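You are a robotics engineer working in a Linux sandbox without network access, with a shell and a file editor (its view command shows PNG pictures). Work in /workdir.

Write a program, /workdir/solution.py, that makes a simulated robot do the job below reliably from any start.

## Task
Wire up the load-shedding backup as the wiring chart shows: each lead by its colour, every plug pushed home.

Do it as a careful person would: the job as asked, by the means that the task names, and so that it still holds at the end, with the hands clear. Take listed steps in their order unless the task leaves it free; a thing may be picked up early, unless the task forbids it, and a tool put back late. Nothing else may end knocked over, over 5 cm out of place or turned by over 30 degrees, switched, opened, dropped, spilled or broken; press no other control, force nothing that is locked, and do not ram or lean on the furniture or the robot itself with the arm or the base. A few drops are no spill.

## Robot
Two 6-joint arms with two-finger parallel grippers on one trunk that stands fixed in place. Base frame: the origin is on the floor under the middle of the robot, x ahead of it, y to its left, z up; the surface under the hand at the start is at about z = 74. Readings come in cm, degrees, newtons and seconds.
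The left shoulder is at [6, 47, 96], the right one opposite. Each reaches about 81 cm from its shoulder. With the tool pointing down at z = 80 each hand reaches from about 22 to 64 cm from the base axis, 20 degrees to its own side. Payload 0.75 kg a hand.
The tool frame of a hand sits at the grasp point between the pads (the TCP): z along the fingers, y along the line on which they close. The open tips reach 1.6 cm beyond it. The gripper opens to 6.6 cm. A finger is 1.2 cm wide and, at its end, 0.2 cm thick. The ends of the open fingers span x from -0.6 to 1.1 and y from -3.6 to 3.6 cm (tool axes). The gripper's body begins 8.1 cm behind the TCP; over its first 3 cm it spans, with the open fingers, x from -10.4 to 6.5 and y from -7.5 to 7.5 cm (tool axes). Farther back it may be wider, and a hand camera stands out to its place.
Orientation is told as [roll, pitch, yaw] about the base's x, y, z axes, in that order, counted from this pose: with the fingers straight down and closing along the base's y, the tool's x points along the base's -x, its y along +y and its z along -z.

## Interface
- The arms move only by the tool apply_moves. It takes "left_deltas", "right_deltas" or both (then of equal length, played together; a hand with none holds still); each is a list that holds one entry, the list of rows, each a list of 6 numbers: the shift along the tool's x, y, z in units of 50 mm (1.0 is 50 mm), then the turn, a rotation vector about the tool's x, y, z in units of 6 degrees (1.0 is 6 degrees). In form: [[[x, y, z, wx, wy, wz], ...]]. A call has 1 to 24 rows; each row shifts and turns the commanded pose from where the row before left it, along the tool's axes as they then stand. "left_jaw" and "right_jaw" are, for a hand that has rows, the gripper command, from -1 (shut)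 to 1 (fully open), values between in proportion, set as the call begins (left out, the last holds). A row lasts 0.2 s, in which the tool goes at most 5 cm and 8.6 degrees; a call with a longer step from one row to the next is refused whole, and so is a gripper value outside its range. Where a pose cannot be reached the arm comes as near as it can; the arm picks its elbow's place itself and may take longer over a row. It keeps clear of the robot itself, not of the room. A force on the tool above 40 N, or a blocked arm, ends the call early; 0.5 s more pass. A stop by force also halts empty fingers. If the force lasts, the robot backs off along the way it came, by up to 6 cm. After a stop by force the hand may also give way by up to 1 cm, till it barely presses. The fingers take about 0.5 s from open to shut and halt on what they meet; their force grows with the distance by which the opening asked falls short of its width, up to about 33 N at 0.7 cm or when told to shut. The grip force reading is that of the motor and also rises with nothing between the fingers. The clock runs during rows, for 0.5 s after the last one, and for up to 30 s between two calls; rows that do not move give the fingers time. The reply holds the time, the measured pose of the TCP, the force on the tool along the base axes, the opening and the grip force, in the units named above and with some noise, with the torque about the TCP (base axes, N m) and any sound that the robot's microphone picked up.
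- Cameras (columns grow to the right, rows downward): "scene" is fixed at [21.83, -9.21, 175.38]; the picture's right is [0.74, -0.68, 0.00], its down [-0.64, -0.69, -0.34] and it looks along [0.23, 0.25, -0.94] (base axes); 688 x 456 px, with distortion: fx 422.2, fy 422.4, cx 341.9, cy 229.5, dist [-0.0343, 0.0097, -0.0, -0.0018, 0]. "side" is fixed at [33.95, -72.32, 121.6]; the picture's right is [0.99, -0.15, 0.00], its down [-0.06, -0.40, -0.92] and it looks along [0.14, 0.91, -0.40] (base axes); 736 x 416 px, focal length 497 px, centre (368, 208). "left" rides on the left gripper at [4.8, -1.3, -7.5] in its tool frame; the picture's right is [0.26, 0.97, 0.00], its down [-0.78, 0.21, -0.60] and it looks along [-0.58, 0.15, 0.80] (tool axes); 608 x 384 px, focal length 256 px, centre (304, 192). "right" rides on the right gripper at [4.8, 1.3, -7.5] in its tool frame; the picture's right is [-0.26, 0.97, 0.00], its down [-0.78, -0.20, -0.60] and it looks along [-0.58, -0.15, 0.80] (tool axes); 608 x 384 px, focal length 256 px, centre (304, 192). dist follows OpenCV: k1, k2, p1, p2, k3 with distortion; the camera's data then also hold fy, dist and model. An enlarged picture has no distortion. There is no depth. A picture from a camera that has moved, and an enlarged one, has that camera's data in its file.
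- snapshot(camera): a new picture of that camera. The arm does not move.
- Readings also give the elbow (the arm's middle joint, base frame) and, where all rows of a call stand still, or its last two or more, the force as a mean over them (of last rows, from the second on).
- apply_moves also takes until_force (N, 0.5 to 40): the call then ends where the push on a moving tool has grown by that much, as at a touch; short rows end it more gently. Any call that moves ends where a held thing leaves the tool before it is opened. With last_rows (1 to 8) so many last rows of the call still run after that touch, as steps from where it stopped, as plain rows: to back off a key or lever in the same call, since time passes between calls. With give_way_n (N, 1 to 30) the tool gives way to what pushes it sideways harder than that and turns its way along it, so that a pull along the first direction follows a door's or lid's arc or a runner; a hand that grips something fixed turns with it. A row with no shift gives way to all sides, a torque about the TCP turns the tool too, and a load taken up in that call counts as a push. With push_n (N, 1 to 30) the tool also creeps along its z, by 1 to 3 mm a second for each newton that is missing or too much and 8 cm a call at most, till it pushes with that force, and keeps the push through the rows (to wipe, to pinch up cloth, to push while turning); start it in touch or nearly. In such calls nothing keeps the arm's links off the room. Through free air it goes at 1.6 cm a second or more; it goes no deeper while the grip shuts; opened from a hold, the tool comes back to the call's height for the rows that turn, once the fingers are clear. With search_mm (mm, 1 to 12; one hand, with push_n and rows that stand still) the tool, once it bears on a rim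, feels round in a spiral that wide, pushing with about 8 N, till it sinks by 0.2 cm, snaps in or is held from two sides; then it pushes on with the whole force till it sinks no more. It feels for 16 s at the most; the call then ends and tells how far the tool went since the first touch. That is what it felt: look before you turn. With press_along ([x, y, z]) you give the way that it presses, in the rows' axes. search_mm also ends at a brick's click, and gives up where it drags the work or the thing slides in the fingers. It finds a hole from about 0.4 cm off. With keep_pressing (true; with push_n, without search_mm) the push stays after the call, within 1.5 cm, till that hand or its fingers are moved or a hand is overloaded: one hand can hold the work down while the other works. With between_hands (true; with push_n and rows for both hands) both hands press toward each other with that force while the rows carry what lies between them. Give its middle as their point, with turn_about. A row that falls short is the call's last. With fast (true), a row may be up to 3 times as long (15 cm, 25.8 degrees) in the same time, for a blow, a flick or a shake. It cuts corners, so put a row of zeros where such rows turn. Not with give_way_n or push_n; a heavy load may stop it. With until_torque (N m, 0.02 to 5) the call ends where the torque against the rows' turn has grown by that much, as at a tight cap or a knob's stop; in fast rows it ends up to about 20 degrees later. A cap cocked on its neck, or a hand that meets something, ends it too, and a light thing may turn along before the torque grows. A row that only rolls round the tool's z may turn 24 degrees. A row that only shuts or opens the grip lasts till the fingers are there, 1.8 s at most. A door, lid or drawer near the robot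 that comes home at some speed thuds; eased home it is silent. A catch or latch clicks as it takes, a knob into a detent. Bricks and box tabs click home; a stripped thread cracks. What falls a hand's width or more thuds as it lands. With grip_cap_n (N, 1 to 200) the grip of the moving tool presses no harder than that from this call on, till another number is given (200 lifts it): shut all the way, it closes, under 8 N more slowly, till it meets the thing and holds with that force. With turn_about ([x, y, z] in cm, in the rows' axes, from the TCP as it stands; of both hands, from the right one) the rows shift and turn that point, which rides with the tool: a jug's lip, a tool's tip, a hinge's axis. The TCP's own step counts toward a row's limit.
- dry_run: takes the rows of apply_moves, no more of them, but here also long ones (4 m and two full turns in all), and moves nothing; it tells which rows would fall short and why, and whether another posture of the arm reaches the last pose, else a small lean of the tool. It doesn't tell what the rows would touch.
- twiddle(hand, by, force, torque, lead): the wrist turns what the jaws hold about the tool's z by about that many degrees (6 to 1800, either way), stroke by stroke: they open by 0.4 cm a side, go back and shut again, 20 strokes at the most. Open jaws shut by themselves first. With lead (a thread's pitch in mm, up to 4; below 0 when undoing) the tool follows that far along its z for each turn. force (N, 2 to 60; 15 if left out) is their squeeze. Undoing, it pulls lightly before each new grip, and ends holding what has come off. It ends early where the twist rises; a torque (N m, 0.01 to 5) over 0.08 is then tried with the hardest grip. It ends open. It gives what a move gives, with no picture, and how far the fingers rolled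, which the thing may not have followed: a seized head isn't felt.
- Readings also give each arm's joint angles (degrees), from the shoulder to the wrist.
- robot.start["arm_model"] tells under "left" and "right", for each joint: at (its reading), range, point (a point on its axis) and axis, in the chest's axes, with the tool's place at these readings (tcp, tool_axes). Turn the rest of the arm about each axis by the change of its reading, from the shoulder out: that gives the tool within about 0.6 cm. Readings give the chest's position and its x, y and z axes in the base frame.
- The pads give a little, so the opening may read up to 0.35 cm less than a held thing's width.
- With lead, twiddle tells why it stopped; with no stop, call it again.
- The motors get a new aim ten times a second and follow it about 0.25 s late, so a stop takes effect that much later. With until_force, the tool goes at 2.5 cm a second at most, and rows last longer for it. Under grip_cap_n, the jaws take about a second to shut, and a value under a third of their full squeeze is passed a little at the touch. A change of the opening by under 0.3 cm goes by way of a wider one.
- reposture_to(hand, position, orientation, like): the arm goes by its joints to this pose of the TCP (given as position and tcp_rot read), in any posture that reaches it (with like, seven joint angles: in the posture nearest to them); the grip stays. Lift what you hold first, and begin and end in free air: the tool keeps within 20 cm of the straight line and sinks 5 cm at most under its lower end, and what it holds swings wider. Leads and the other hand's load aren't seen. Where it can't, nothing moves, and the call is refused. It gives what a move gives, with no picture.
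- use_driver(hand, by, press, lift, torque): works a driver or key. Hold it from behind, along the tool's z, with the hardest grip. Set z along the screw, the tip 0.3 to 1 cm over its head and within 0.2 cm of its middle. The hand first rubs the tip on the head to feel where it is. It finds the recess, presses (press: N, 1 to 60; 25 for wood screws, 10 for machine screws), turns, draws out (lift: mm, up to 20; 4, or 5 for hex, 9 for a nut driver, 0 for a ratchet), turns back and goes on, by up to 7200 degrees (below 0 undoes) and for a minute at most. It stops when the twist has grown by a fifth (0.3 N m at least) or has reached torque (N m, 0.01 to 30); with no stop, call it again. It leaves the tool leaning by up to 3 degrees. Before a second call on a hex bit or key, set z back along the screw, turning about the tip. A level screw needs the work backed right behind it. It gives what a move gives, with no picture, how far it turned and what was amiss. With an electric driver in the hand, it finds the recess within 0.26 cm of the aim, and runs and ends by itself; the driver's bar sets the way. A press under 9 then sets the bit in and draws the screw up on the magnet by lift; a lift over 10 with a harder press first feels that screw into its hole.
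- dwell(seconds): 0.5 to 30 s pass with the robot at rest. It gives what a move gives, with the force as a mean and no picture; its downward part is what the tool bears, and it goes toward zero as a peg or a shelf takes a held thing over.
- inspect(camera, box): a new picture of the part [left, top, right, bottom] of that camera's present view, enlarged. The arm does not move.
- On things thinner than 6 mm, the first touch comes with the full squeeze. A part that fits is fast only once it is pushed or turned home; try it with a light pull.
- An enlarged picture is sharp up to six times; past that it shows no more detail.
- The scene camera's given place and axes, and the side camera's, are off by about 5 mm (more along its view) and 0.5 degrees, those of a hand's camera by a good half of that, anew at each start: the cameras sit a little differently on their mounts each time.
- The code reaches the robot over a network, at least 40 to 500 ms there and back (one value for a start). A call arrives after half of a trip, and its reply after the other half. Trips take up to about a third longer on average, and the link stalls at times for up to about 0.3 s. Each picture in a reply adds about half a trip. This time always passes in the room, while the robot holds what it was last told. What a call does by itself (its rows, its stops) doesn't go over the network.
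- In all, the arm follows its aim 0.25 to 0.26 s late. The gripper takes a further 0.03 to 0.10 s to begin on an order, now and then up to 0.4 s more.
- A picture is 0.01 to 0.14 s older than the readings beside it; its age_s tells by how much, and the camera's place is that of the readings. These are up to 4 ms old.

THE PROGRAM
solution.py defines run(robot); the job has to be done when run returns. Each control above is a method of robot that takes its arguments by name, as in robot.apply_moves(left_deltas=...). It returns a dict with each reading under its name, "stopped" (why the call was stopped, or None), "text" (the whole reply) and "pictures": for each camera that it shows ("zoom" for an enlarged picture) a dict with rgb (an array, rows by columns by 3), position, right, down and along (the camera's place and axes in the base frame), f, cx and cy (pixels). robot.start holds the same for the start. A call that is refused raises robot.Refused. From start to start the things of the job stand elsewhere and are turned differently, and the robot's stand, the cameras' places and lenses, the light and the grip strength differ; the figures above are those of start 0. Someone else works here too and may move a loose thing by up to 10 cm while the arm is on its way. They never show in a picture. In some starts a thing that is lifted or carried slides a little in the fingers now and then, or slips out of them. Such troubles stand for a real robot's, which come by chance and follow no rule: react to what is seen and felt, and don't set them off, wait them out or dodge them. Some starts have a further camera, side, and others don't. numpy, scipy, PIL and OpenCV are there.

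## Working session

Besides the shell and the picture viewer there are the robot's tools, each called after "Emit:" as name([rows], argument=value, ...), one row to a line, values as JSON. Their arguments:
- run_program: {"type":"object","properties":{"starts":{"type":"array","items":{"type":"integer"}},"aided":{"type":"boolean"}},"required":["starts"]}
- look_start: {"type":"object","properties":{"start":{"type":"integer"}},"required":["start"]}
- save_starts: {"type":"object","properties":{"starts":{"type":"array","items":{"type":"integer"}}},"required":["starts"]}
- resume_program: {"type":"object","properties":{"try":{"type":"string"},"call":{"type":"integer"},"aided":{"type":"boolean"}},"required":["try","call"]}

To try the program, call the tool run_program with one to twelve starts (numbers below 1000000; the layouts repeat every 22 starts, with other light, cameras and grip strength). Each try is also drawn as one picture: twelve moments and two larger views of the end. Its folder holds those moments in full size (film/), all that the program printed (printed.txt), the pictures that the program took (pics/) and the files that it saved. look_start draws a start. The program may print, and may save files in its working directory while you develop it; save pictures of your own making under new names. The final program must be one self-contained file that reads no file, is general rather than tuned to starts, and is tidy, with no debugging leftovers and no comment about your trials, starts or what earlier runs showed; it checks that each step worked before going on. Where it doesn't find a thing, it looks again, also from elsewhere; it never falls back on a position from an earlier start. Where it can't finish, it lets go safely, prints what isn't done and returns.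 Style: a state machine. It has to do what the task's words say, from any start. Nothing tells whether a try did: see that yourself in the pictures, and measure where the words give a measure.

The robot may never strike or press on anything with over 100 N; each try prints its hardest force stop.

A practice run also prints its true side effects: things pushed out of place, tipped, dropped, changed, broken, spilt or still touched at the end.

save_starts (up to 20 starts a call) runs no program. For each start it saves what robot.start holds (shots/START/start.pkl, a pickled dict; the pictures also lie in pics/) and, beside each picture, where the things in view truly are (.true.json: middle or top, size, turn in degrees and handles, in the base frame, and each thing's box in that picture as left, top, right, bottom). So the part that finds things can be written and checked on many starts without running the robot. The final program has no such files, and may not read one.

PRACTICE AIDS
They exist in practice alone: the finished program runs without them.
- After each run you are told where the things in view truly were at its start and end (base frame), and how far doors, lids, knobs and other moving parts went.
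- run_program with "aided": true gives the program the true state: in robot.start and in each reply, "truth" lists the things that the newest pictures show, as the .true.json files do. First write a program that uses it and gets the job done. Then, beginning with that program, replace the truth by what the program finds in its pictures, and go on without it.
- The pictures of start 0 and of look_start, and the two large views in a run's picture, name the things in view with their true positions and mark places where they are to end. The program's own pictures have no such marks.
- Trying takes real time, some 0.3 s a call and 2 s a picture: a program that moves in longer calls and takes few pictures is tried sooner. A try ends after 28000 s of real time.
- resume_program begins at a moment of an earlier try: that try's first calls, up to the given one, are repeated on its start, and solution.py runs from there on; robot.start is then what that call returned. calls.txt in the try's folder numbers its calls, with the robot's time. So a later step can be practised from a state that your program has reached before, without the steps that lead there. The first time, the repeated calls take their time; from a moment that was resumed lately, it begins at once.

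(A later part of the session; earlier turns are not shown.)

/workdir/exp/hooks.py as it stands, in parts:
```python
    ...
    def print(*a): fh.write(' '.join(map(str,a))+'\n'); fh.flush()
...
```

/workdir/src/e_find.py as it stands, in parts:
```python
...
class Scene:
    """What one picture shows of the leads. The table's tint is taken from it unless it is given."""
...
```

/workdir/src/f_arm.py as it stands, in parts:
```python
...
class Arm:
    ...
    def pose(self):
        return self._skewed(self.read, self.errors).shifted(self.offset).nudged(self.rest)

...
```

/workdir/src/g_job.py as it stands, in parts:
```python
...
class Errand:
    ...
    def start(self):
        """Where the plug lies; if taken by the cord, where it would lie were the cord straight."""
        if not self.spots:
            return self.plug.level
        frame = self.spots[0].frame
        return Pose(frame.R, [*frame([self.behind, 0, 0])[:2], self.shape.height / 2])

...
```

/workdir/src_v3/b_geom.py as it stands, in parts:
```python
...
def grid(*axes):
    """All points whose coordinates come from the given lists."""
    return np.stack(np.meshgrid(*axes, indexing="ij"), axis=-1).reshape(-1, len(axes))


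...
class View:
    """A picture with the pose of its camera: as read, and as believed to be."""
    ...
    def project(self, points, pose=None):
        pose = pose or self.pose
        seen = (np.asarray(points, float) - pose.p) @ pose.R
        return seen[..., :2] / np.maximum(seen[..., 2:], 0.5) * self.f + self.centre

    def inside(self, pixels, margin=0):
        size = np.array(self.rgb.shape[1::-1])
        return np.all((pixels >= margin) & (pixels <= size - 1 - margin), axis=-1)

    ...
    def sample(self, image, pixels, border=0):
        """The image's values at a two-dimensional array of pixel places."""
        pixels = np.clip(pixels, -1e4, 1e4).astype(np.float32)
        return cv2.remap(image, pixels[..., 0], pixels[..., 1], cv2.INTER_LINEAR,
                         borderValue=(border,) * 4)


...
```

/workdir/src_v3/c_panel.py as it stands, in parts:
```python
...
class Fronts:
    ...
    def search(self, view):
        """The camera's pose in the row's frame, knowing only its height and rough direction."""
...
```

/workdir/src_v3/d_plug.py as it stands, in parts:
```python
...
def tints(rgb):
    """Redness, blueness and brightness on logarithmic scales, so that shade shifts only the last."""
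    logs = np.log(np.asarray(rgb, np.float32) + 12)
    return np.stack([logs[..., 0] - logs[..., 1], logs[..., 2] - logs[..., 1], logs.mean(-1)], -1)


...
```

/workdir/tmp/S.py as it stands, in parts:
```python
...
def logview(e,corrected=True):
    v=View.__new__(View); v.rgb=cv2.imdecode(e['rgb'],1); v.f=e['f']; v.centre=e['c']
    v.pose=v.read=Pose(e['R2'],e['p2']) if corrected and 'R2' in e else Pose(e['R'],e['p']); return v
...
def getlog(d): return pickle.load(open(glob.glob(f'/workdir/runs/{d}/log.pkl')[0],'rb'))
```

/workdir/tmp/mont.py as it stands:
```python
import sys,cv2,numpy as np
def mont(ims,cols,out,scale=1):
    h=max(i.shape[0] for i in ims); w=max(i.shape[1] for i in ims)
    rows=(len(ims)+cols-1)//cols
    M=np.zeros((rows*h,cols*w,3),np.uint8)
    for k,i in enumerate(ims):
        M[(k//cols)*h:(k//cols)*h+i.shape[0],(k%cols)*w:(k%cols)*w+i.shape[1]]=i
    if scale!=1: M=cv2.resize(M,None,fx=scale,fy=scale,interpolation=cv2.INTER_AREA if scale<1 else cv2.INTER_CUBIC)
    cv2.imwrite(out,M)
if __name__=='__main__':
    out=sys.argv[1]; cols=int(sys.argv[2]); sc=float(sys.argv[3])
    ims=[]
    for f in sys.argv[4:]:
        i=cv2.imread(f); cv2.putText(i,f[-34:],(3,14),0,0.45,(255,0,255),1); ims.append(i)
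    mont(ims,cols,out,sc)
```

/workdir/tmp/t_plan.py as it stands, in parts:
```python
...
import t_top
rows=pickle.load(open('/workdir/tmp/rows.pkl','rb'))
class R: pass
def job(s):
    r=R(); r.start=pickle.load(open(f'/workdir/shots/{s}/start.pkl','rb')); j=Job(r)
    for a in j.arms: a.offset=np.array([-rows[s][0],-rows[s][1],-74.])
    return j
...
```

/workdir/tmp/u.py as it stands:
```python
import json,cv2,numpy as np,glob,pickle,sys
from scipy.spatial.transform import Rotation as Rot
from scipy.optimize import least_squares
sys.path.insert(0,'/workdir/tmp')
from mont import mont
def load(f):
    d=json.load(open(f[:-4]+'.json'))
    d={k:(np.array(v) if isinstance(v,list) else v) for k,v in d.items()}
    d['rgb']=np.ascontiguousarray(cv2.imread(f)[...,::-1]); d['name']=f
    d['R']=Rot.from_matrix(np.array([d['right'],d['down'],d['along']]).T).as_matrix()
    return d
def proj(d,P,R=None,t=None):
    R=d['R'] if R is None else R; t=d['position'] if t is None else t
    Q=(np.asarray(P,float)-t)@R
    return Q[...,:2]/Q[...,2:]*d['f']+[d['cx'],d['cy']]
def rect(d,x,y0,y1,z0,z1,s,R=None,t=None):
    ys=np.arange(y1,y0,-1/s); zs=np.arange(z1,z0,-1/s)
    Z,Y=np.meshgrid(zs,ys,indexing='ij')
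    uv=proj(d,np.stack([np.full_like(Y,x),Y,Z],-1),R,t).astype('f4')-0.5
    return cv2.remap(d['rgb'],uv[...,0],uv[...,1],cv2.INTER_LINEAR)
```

View /workdir/tmp/m.jpg

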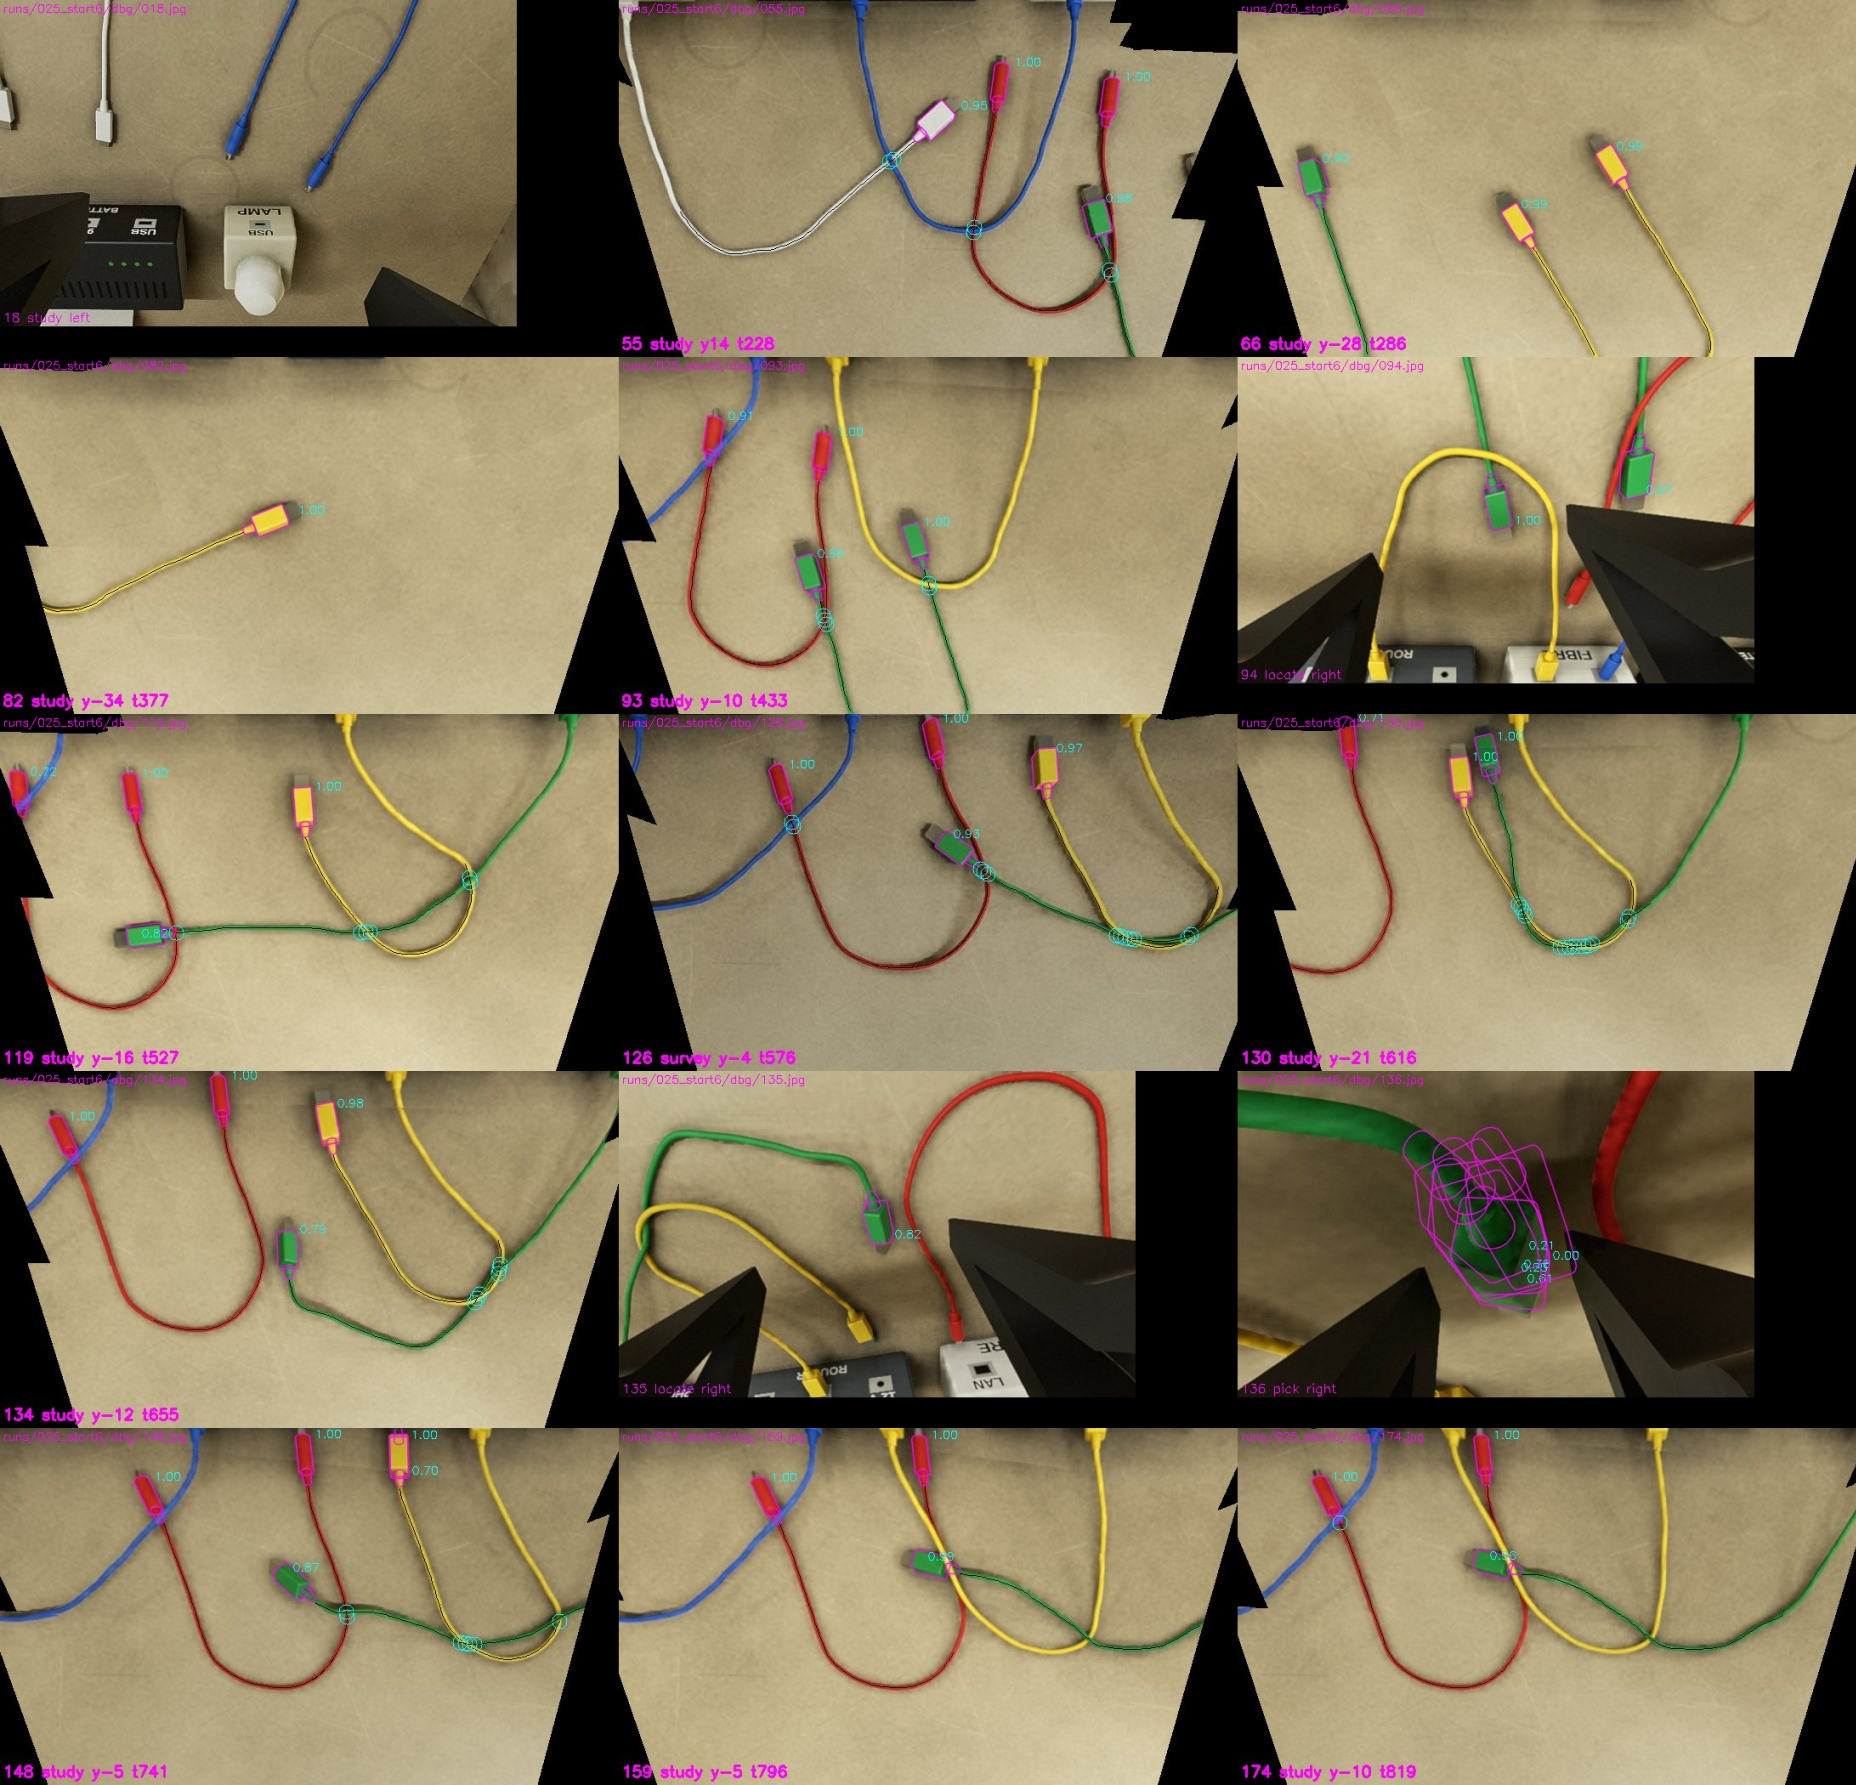

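```bash
cd /workdir; cat runs/025_start10/trace.txt | grep -v -E "^   (bear|hold|close|gap|miss|press)|recover" | cut -c1-150 | head -70
```

```text
-- find_row t 0.0 pic 0
-- survey t 17.8 pic 6
== yellow -> FIBRE LAN at [-8.5 -25.4] h 18 t 36.2 call 30 cord 25 under  pic 15
 pick right -16 at [-8.9 -25.0 0.6] h 20 sc 0.99   pic 16
== yellow -> ROUTER WAN at [-6.7 -29.6] h -52 t 86.3 call 62 cord 17 under  pic 26
 pick right -28 at [-6.6 -29.6 0.8] h -51 sc 0.98   pic 27
== green -> PHONE LAN at [-8.3 -17.7] h -11 t 134.6 call 94 cord 25 under [(4, 'yellow'), (5, 'yellow'), (6, 'yellow')] pic 37
== green -> PHONE LAN at [-8.2 -17.7] h 170 t 142.5 call 100 cord 0 under [(4, 'yellow')] pic 41
== green -> PHONE LAN at [-8.2 -17.7] h -10 t 159.3 call 109 cord 25 under [(4, 'yellow'), (5, 'yellow')] pic 45
== green -> PHONE LAN at [-8.1 -17.7] h 170 t 167.1 call 115 cord 0 under [(4, 'yellow')] pic 49
   ENTANGLED True pic 50
-- unthread t 174.5 pic 50
Setback: the green cord lies free nowhere within reach.
== green -> PHONE LAN at [-8.2 -17.7] h -9 t 183.5 call 124 cord 25 under [(4, 'yellow'), (5, 'yellow')] pic 53
== green -> PHONE LAN at [-8.2 -17.6] h 169 t 191.3 call 130 cord 0 under [(4, 'yellow')] pic 57
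== green -> PHONE LAN at [-8.3 -17.7] h -9 t 207.8 call 139 cord 25 under [(4, 'yellow'), (5, 'yellow')] pic 61
== green -> PHONE LAN at [-8.1 -17.7] h 170 t 215.4 call 145 cord 0 under [(4, 'yellow')] pic 65
== green -> PHONE LAN at [-8.2 -17.7] h 170 t 232.0 call 154 cord 0 under [(4, 'yellow')] pic 69
   ENTANGLED True pic 70
-- unthread t 239.5 pic 70
Setback: the green cord lies free nowhere within reach.
== white -> LAMP USB at [-10.3 20.5] h -7 t 251.8 call 165 cord 25 under  pic 73
 pick left -28 at [-10.0 19.4 0.5] h -8 sc 1.00   pic 74
== white -> BATTERY USB at [-10.6 11.0] h -53 t 317.6 call 201 cord 25 under  pic 86
 pick left -28 at [-10.6 11.0 0.6] h -53 sc 0.89   pic 87
== blue -> FIBRE 9 V at [-6.6 26.6] h -3 t 366.1 call 233 cord 25 under [(11, 'white'), (12, 'white')] pic 97
   ENTANGLED True pic 98
-- unthread t 370.3 pic 98
   cord ('[0.00 -0.08]', 'clutter 0.00') behind 15.8 pic 99
 pinch left -8 at [-21.0 27.6 0.2] h -14 sc 0.98 behind 15.8 SHIFT to [-9.6 11.6] h 0 pic 99
   width 0.35
== blue -> FIBRE 9 V at [-10.7 12.2] h -1 t 408.9 call 253 cord 17 under  pic 102
 pick right -36 at [-11.1 12.3 0.9] h -1 sc 1.00   pic 103
== blue -> BATTERY 9 V at [-14.9 27.3] h 63 t 463.7 call 286 cord 25 under  pic 113
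   ENTANGLED True pic 114
-- unthread t 468.4 pic 114
   cord ('[0.00 0.16]', 'clutter 0.00') behind 4.6 pic 115
 pinch left -8 at [-16.4 24.5 0.2] h 73 sc 0.99 behind 4.6 SHIFT to [-8.1 32.0] h 0 pic 115
   width 0.29
== blue -> BATTERY 9 V at [-1.9 22.7] h 17 t 504.5 call 313 cord 25 under  pic 121
-- unthread t 504.5 pic 121
   cord ('[0.00 0.32]', 'clutter 0.00') behind 4.6 pic 122
 pinch left -8 at [-5.0 21.9 0.2] h 21 sc 0.85 behind 4.6 SHIFT to [-5.1 30.0] h 0 pic 122
   width 0.46
== blue -> BATTERY 9 V at [-5.6 28.9] h 44 t 536.8 call 332 cord 22 under  pic 125
-- unthread t 536.8 pic 125
   cord ('[0.00 0.72]', 'clutter 0.00') behind 8.6 pic 126
 pinch left -8 at [-10.6 23.7 0.2] h 56 sc 0.94 behind 8.6 SHIFT to [-8.2 32.6] h 25 pic 126
   width 0.13
== blue -> BATTERY 9 V at [-15.5 28.9] h 48 t 572.1 call 351 cord 20 under  pic 129
 pick left -28 at [-15.5 29.0 0.6] h 44 sc 1.00   pic 130
== red -> ROUTER 12 V at [-8.3 5.8] h -17 t 623.9 call 387 cord 25 under  pic 140
 pick right -28 at [-8.4 5.7 0.9] h -17 sc 0.98   pic 141
== red -> BATTERY 12 V at [-2.5 13.9] h 36 t 681.0 call 420 cord 25 under  pic 151
 pick left -28 at [-2.6 13.8 0.6] h 38 sc 1.00   pic 152
== green -> PHONE LAN at [-8.3 -17.7] h 171 t 734.7 call 454 cord 0 under [(4, 'yellow')] pic 162
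-- unthread t 734.7 pic 162
Setback: the green cord lies free nowhere within reach.
== green -> PHONE LAN at [-8.4 -17.7] h -9 t 738.3 call 458 cord 25 under [(4, 'yellow'), (5, 'yellow'), (6, 'yellow')] pic 165
   ENTANGLED True pic 166
-- unthread t 741.7 pic 166
   cord ('[0.00 0.00]', 'clutter 0.00') behind 13.4 pic 167
 pinch right -8 at [-20.2 -15.9 0.2] h -7 sc 0.99 behind 13.4 SHIFT to [-9.6 -22.0] h 0 pic 167
   width 0.34
== green -> PHONE LAN at [-10.1 -21.2] h -19 t 777.3 call 479 cord 25 under  pic 170
 pick right -24 at [-10.1 -21.2 0.5] h -19 sc 0.99   pic 171
== green -> ROUTER LAN at [-12.9 -15.3] h 82 t 825.8 call 510 cord 25 under  pic 181
   ENTANGLED True pic 182
-- unthread t 829.5 pic 182
   cord ('[0.00 0.32]', 'clutter 0.00') behind 5.4 pic 183
```

```bash
cd /workdir && python3 tmp/mont.py tmp/m.jpg 3 0.85 runs/025_start10/dbg/{037,038,041,097,102,113,121,125,129,165,170,181}.jpg
```

```text
(no output)
```

View /workdir/tmp/m.jpg

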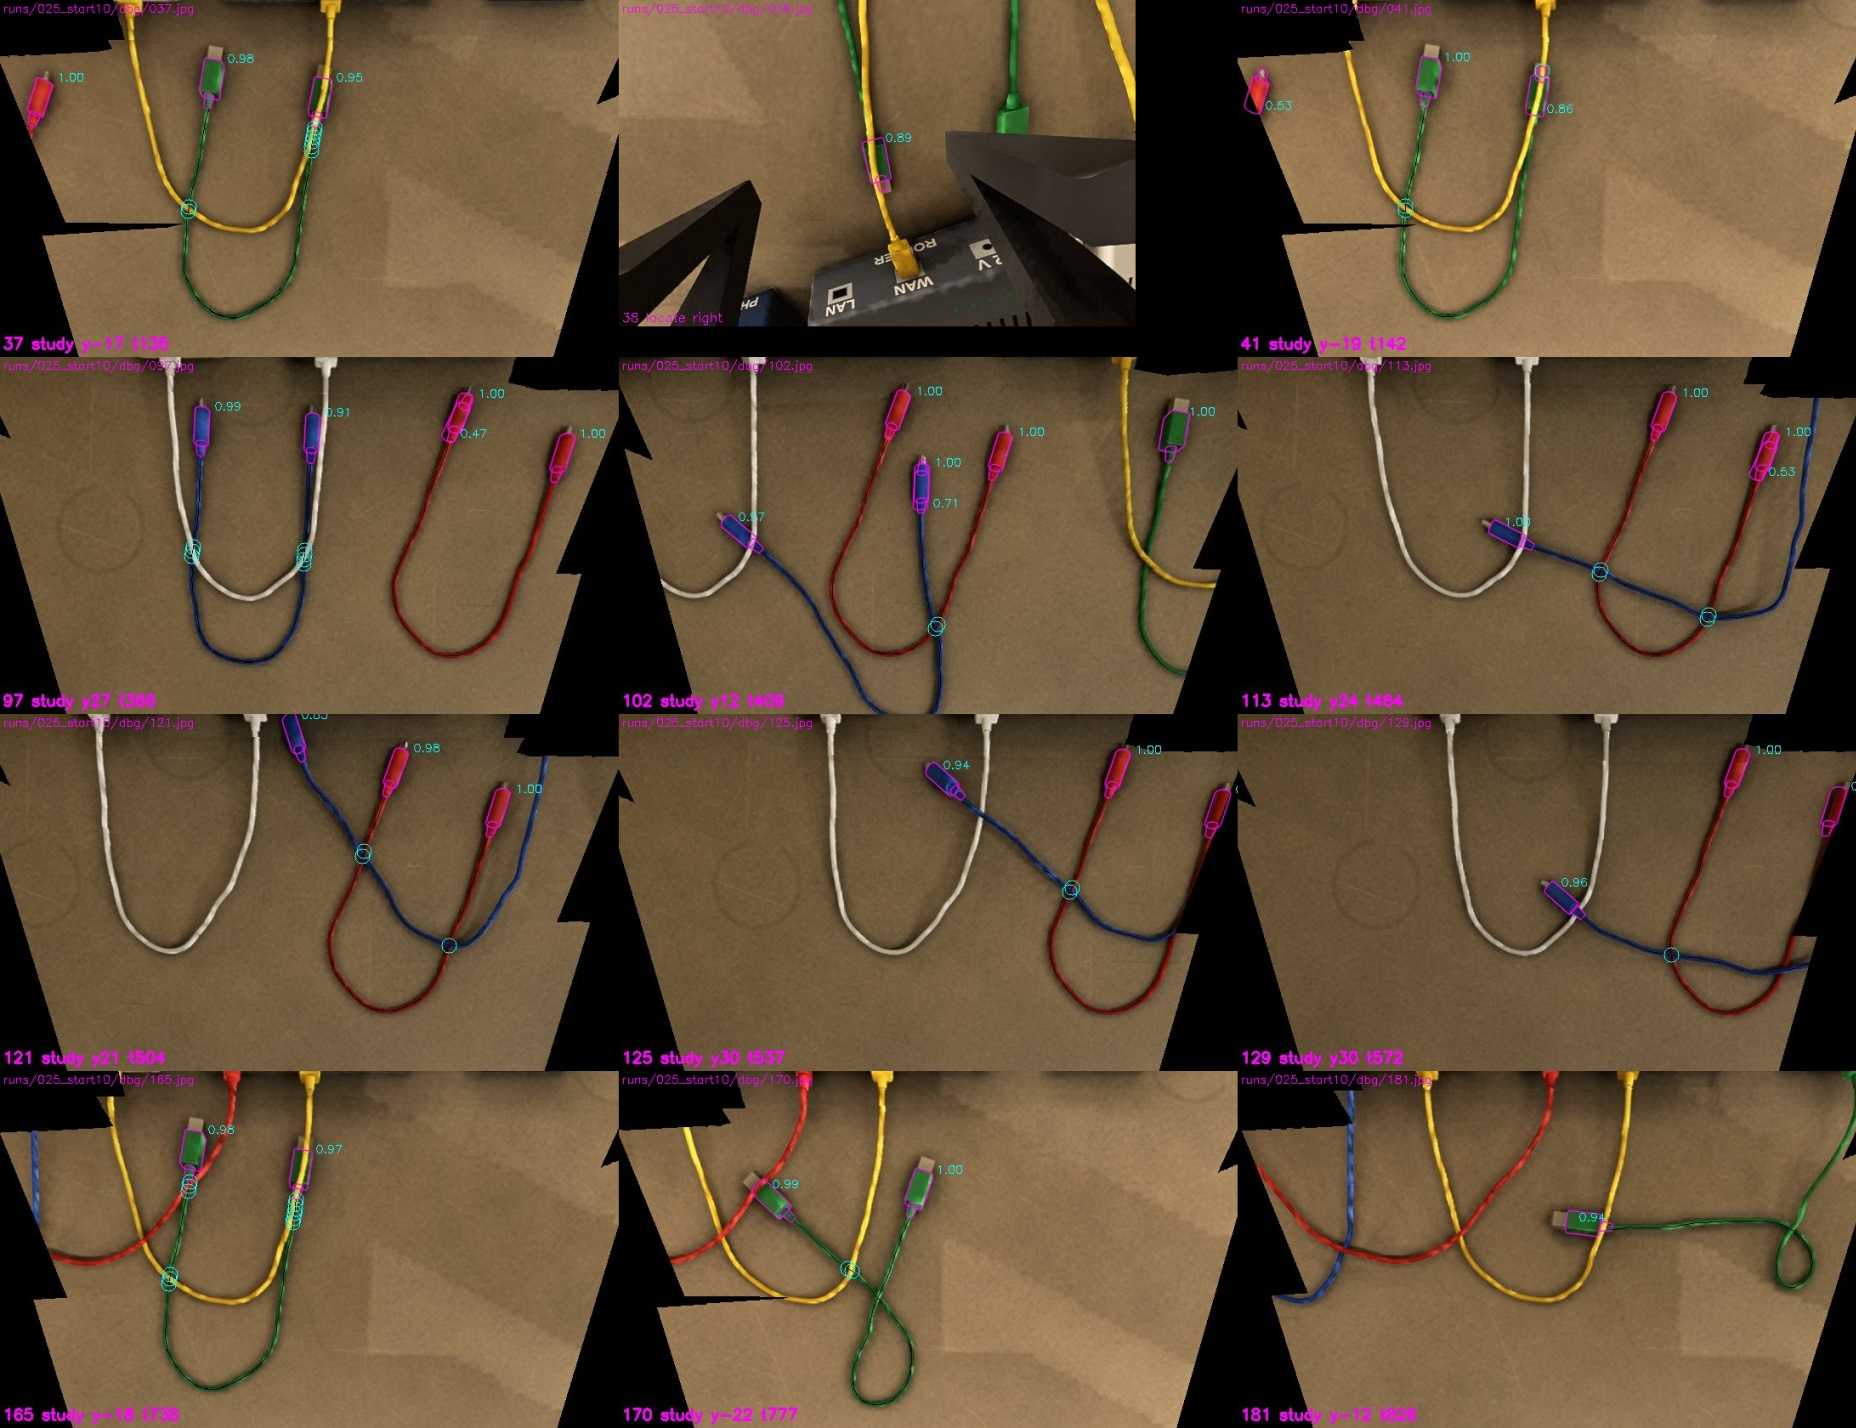

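```bash
cd /workdir && ls shots/0 shots/0/pics; python3 - <<'E'
import pickle,numpy as np,cv2,glob
rows=pickle.load(open('tmp/rows.pkl','rb')); print(rows)
E
```

```text
shots/0:
pics
start.pkl

shots/0/pics:
000_left.json
000_left.png
000_left.true.json
000_right.json
000_right.png
000_right.true.json
000_scene.json
000_scene.png
000_scene.true.json
000_side.json
000_side.png
000_side.true.json
{0: (np.float64(59.5), np.float64(9.0)), 1: (np.float64(53.5), np.float64(-10.5)), 2: (np.float64(54.5), np.float64(0.25)), 3: (np.float64(55.0), np.float64(10.25)), 4: (np.float64(53.5), np.float64(-1.75)), 5: (np.float64(54.5), np.float64(-10.5)), 6: (np.float64(54.0), np.float64(3.25)), 7: (np.float64(53.0), np.float64(3.75)), 8: (np.float64(53.5), np.float64(-11.0)), 9: (np.float64(54.5), np.float64(-1.75)), 10: (np.float64(54.0), np.float64(-7.25)), 11: (np.float64(53.5), np.float64(3.5)), 12: (np.float64(55.0), np.float64(0.5)), 13: (np.float64(54.5), np.float64(-5.0)), 14: (np.float64(48.0), np.float64(0.0)), 15: (np.float64(54.0), np.float64(-5.75)), 16: (np.float64(54.5), np.float64(-0.75)), 17: (np.float64(54.0), np.float64(-11.0)), 18: (np.float64(49.0), np.float64(8.75)), 19: (np.float64(54.0), np.float64(-1.0)), 20: (np.float64(53.5), np.float64(9.0)), 21: (np.float64(48.5), np.float64(9.25))}
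```

```bash
cd /workdir && cat > tmp/t_table.py <<'E'
from S import *
rows=pickle.load(open('/workdir/tmp/rows.pkl','rb'))
ims=[]
for s in range(22):
    st=pickle.load(open(f'/workdir/shots/{s}/start.pkl','rb')); fx,fy=rows[s]
    sc=2.4
    T=grid(fx+25-np.arange(0,70,1/sc),fy+95-np.arange(0,190,1/sc),74.).reshape(-1,int(190*sc),3)
    out=np.zeros(T.shape,np.uint8)
    for cam in ('left','right','side','scene'):
        if cam not in st['pictures']: continue
        v=View(st['pictures'][cam]); px=v.project(T); ok=v.inside(px)&(((T-v.pose.p)@v.pose.R)[...,2]>1)
        if cam in('left','right'): continue
        out[ok]=v.sample(v.rgb,px)[ok]
    out=out[...,::-1].copy()
    for y in (-80,-60,-40,40,60,80):
        u=int((95-y)*sc); cv2.line(out,(u,int(25*sc)),(u,int(55*sc)),(255,0,255),1)
    cv2.putText(out,str(s),(3,14),0,.5,(255,255,0)); ims.append(out)
ims+= [ims[0]*0]*2
cv2.imwrite('/workdir/tmp/m.jpg',np.vstack([np.hstack(ims[i:i+4]) for i in range(0,24,4)]))
E
cd tmp && python3 t_table.py
```

```text
(no output)
```

View /workdir/tmp/m.jpg

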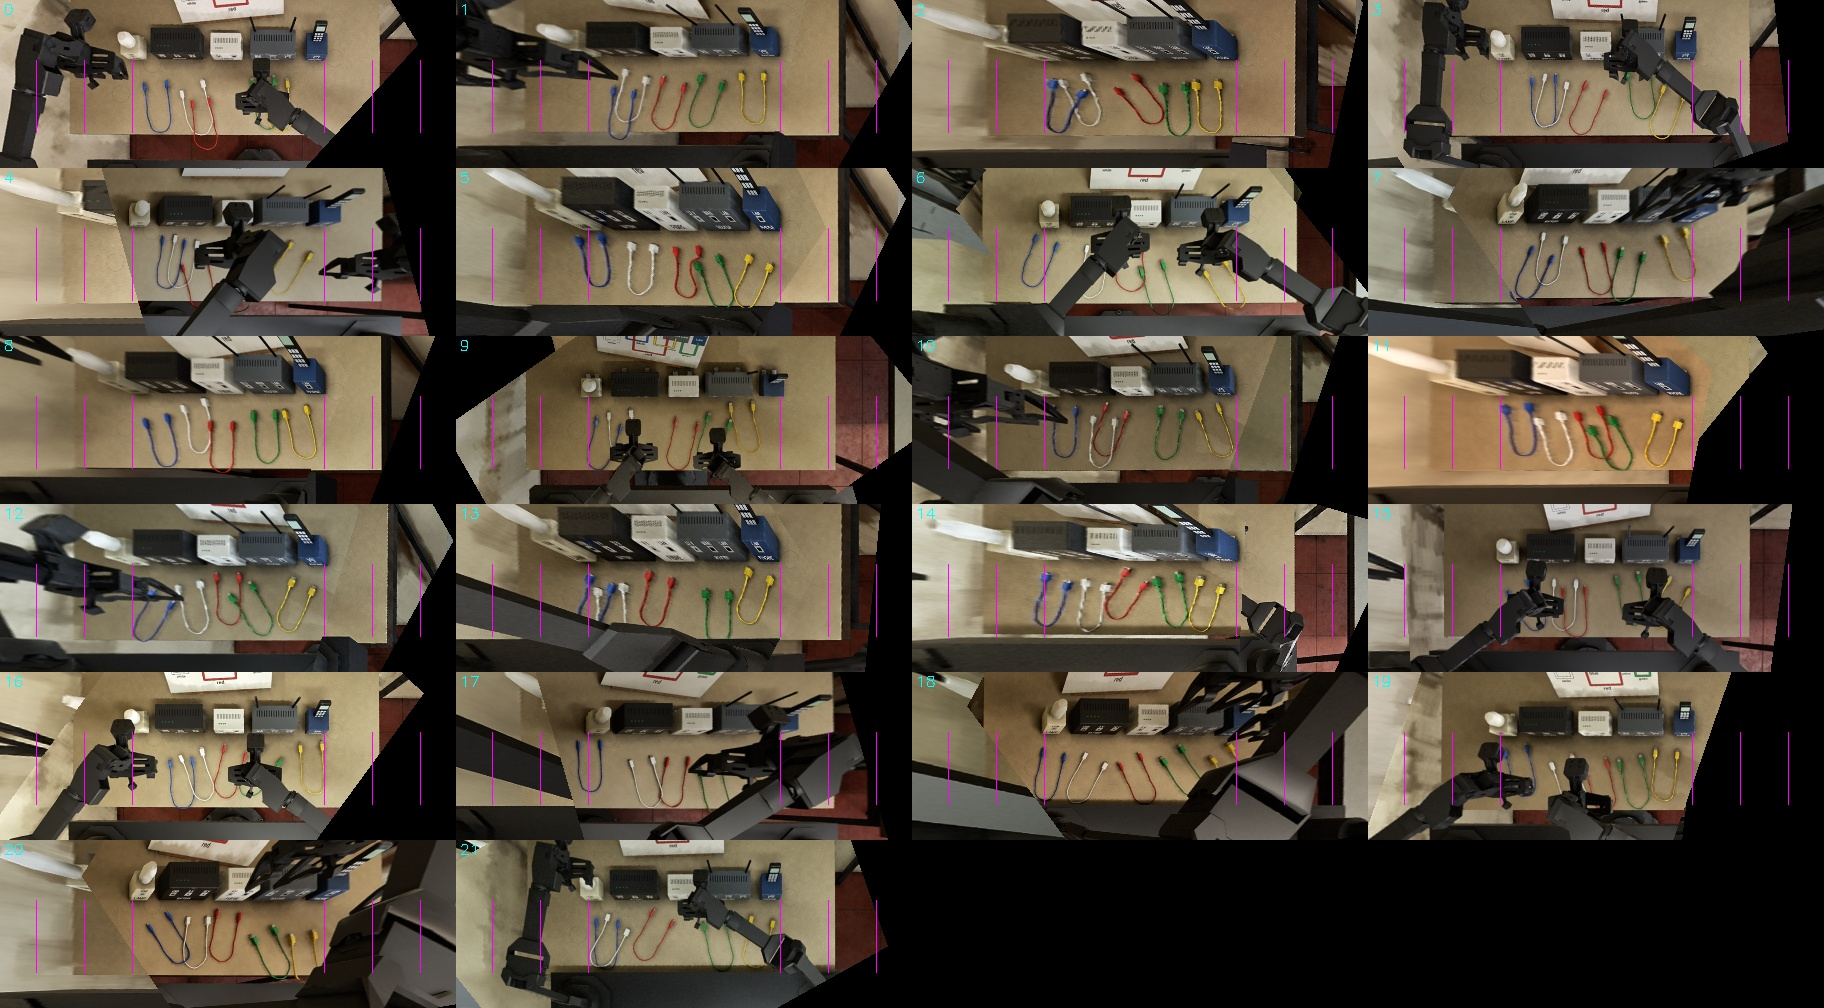

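```bash
cd /workdir/tmp && cat > t_lay.py <<'E'
from S import *
import json
rows=pickle.load(open('/workdir/tmp/rows.pkl','rb'))
for s in range(22):
    fx,fy=rows[s]; T={}
    for f in glob.glob(f'/workdir/shots/{s}/pics/*.true.json'):
        J=json.load(open(f)); J=J if isinstance(J,list) else next(v for v in J.values() if isinstance(v,list))
        for t in J:
            if 'plug' in t['name']: T[(t['name'].split()[0],round(t['middle'][1]))]=t
    out=[]
    for c in('blue','white','red','green','yellow'):
        P=sorted([t for k,t in T.items() if k[0]==c],key=lambda t:-t['middle'][1])
        out.append(c[0]+' '+' '.join('%3.0f,%3.0f'%(t['middle'][0]-fx,t['middle'][1]-fy) for t in P)+' h%3.0f'%(np.mean([[v for k,v in t.items() if 'turn' in k][0] for t in P])+90 if P else 0))
    print('%2d'%s,' | '.join(out))
e=getlog('025_start4')[81]; v=logview(e); sc=Scene(v); print(sc.table,e['tint'])
c=tints(cv2.GaussianBlur(v.rgb,(0,0),.8)); print((c-sc.table)[180,298:316])
E
python3 t_lay.py; cat ../runs/02[35]_start*/trace.txt | grep -E "^==|press" | python3 -c "
import sys,re,collections,numpy as np
R=collections.defaultdict(list)
for l in sys.stdin:
    if l.startswith('=='): c=l.split()[1]; continue
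    m=re.search(r'from \[(.*?)\] went \[(.*?)\] (\w+) (\d+)s',l); a=np.array(m[1].split(),float); b=np.array(m[2].split(),float)
    R[c].append((m[3]=='SNAP',int(m[4]),a,b))
for c,v in R.items():
    ok=[x for x in v if x[0]]; end=np.array([x[2]+x[3] for x in ok])
    print(c,len(v),'fail',len(v)-len(ok),'slow',sum(x[1]>8 for x in ok),'from sd',np.std([x[2] for x in v],0).round(2),'end mean',end.mean(0).round(2),'sd',end.std(0).round(2))
    for x in v:
        if not x[0] or x[1]>8: print('   ',x)
"
```

```text
green 26 fail 2 slow 2 from sd [0.06 0.07 0.07] end mean [ 1.38  0.01 -0.08] sd [0.05 0.04 0.05]
    (True, 17, array([-0.21,  0.1 , -0.11]), array([ 1.63, -0.13,  0.04]))
    (False, 18, array([-0.21,  0.13,  0.01]), array([ 0.27,  0.81, -0.02]))
    (False, 18, array([-0.24,  0.12, -0.02]), array([ 0.26,  0.97, -0.06]))
    (True, 16, array([-0.19,  0.01,  0.15]), array([ 1.64, -0.09, -0.22]))
yellow 27 fail 1 slow 0 from sd [0.07 0.08 0.06] end mean [ 1.26  0.04 -0.  ] sd [0.06 0.08 0.06]
    (False, 17, array([-0.19,  0.15, -0.02]), array([ 0.25, -0.01, -0.41]))
red 24 fail 0 slow 1 from sd [0.06 0.08 0.06] end mean [ 0.98  0.   -0.06] sd [0.11 0.08 0.05]
    (True, 9, array([-0.14,  0.11,  0.02]), array([ 1.45, -0.09, -0.1 ]))
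blue 24 fail 2 slow 0 from sd [0.36 0.09 0.5 ] end mean [ 0.97 -0.04 -0.08] sd [0.11 0.05 0.08]
    (False, 10, array([-0.12,  0.01,  0.02]), array([ 1.66, -0.34,  2.4 ]))
    (False, 5, array([ 1.55, -0.34,  2.46]), array([0.12, 0.18, 0.01]))
white 24 fail 1 slow 3 from sd [0.06 0.08 0.06] end mean [ 0.75 -0.05  0.  ] sd [0.11 0.04 0.09]
    (True, 9, array([-0.09, -0.13,  0.03]), array([0.81, 0.1 , 0.03]))
    (True, 10, array([-0.21, -0.11,  0.02]), array([1.08, 0.05, 0.15]))
    (False, 18, array([-0.28,  0.05, -0.04]), array([ 0.41, -0.45,  0.34]))
    (True, 17, array([-0.19,  0.15, -0.14]), array([ 1.03, -0.15,  0.19]))Traceback (most recent call last):
  File "/workdir/tmp/t_lay.py", line 9, in <module>
    if 'plug' in t['name']: T[(t['name'].split()[0],round(t['middle'][1]))]=t
                                                          ~^^^^^^^^^^
KeyError: 'middle'
```

```bash
cd /workdir/tmp && python3 -c "
import json; J=json.load(open('../shots/4/pics/000_scene.true.json')); print(str(J)[:700])"
```

```text
{'time_s': 0.0, 'things': [{'name': 'blue lead', 'centre': [36.0, 23.6, 74.3], 'corners': [[28.8, 22.0, 74.6], [44.7, 17.6, 74.6], [46.1, 26.4, 74.6], [30.0, 27.8, 74.2]], 'top_z': 74.6, 'box': [277, 311, 385, 392]}, {'name': 'blue plug', 'centre': [48.2, 26.1, 74.6], 'size': [1.2, 1.2, 4.6], 'yaw': -97.0, 'tilt': 90, 'foot_top_z': [74.0, 75.2], 'box': [253, 345, 278, 357]}, {'name': 'blue plug', 'centre': [46.7, 17.1, 74.6], 'size': [1.2, 1.2, 4.6], 'yaw': -103.0, 'tilt': 90, 'foot_top_z': [73.9, 75.2], 'box': [279, 299, 302, 313]}, {'name': 'white lead', 'centre': [36.3, 18.7, 74.2], 'corners': [[29.9, 16.4, 74.2], [44.3, 12.4, 74.5], [46.8, 21.5, 74.4], [30.4, 22.8, 74.2]], 'top_z': 74.5,
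```

```bash
cd /workdir/tmp && sed -i "s/t\['middle'\]/t['centre']/g; s/\[v for k,v in t.items() if 'turn' in k\]\[0\]/t['yaw']/" t_lay.py && python3 t_lay.py
```

```text
 0 b -12, 34 -11, 25 h  7 | w -15, 19 -11, 10 h 12 | r -19, 15 -18,  8 h  9 | g -10,-10  -9,-19 h  8 | y -11,-16 -10,-25 h  6
 1 b -14, 28 -15, 19 h-10 | w  -6, 23  -9, 14 h-15 | r -10,  8 -12, -1 h-18 | g  -9, -8 -12,-17 h-20 | y  -8,-25  -8,-34 h  0
 2 b -10, 34 -14, 22 h-25 | w -10, 30  -8, 21 h 19 | r -14,  7  -8, -0 h 38 | g -12,-11 -12,-21 h  3 | y -11,-25 -11,-34 h  2
 3 b -10, 25  -9, 16 h -2 | w  -8, 20 -12, 11 h-12 | r -12,  4 -15, -5 h-24 | g  -6,-14  -5,-23 h  7 | y -13,-29 -16,-37 h-21
 4 b  -5, 28  -7, 19 h-10 | w  -5, 23  -7, 14 h-10 | r -17, 20 -14,  9 h 14 | g -15, -7 -20,-15 h-30 | y  -7,-24 -12,-32 h-29
 5 b  -6, 41  -4, 32 h  8 | w  -8, 20  -8, 11 h -6 | r  -9,  2  -9, -7 h  2 | g -16, -7 -13,-16 h 19 | y -12,-28 -16,-37 h-24
 6 b  -4, 44  -8, 36 h-22 | w  -9, 23 -10, 14 h-12 | r  -7,  9  -8, -0 h -8 | g -18,  1 -16, -8 h 17 | y -19,-25 -14,-33 h 32
 7 b -10, 27 -14, 19 h-25 | w  -5, 23  -6, 14 h-11 | r -11,  6  -9, -3 h 13 | g -12, -9 -14,-18 h-12 | y  -6,-27  -3,-36 h 21
 8 b -12, 34 -10, 25 h 13 | w  -6, 19  -3, 10 h 17 | r -13,  8 -13, -2 h -2 | g  -9,-10  -9,-20 h  2 | y  -8,-24  -6,-33 h 12
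 9 b -11, 37 -14, 27 h-16 | w  -9, 31  -8, 22 h  4 | r -11,  4 -13, -5 h-13 | g -10,-10 -12,-19 h-18 | y  -6,-19  -5,-28 h  5
10 b  -6, 37  -6, 28 h -4 | w -10, 21 -11, 12 h -8 | r  -5, 16  -8,  7 h-18 | g  -7, -7  -8,-16 h-10 | y  -9,-24  -6,-32 h 19
11 b  -6, 34  -5, 25 h  7 | w -11, 21  -8, 12 h 14 | r  -8,  5  -6, -4 h 15 | g -14, -1 -10, -9 h 26 | y  -9,-27 -12,-35 h-20
12 b -13, 31 -18, 23 h-31 | w -11, 20  -9, 11 h 11 | r  -6,  4  -6, -5 h  1 | g -15, -2 -10,-11 h 30 | y  -8,-27 -12,-35 h-24
13 b  -8, 34 -12, 26 h-22 | w -13, 32 -11, 21 h -2 | r  -7, 11  -9,  2 h-17 | g -14,-12 -14,-21 h -3 | y  -5,-29  -8,-38 h-20
14 b  -6, 37 -10, 28 h-21 | w  -9, 21 -10, 13 h-14 | r  -4,  4  -9, -3 h-36 | g  -8, -8  -6,-17 h 10 | y  -8,-26 -11,-34 h-20
15 b -13, 38  -8, 30 h 29 | w  -8, 19  -9, 10 h -3 | r -12, 15 -11,  6 h  4 | g  -7, -8  -6,-17 h 10 | y  -7,-29 -12,-37 h-28
16 b -13, 25 -12, 15 h  6 | w -11, 20  -8, 11 h 19 | r  -7,  2 -10, -7 h-16 | g  -8,-14 -13,-21 h-35 | y  -7,-30  -6,-39 h  5
17 b  -5, 44  -4, 35 h  2 | w -12, 22 -11, 14 h 16 | r -12,  7 -11, -1 h-12 | g -16, -6 -14,-15 h 13 | y -16,-29 -11,-37 h 32
18 b  -8, 41 -10, 32 h-13 | w  -9, 23 -14, 15 h-27 | r -13,  8  -9,  0 h 26 | g -11, -9  -6,-17 h 35 | y -11,-30  -5,-37 h 38
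19 b  -8, 38  -5, 30 h 14 | w -13, 19 -10, 10 h 19 | r -13,  5 -11, -4 h 14 | g -12, -9 -10,-18 h 12 | y  -7,-24  -8,-33 h -5
20 b -11, 33  -6, 25 h 33 | w  -8, 17  -8,  9 h -6 | r  -5,  5  -6, -4 h -9 | g -16,-10 -12,-18 h 26 | y -16,-25 -14,-34 h 10
21 b  -9, 37  -9, 27 h -4 | w  -7, 32 -13, 24 h-23 | r  -5, 13 -10,  5 h-30 | g -11, -9  -9,-18 h 12 | y  -8,-28 -10,-37 h-12
[ 0.06 -0.14  5.20] [ 0.06 -0.16  5.18]
[[-0.00  0.03 -0.09]
 [-0.02  0.07 -0.01]
 [-0.04  0.11  0.14]
 [-0.05  0.13  0.26]
 [-0.05  0.13  0.30]
 [-0.06  0.13  0.29]
 [-0.06  0.12  0.27]
 [-0.05  0.10  0.20]
 [-0.04  0.07  0.03]
 [-0.01  0.02 -0.18]
 [ 0.01 -0.02 -0.24]
 [ 0.01 -0.02 -0.16]
 [ 0.01 -0.02 -0.09]
 [-0.00 -0.02 -0.07]
 [-0.00 -0.01 -0.04]
 [-0.01 -0.00 -0.02]
 [-0.00  0.00  0.00]
 [-0.01  0.01  0.01]]
```

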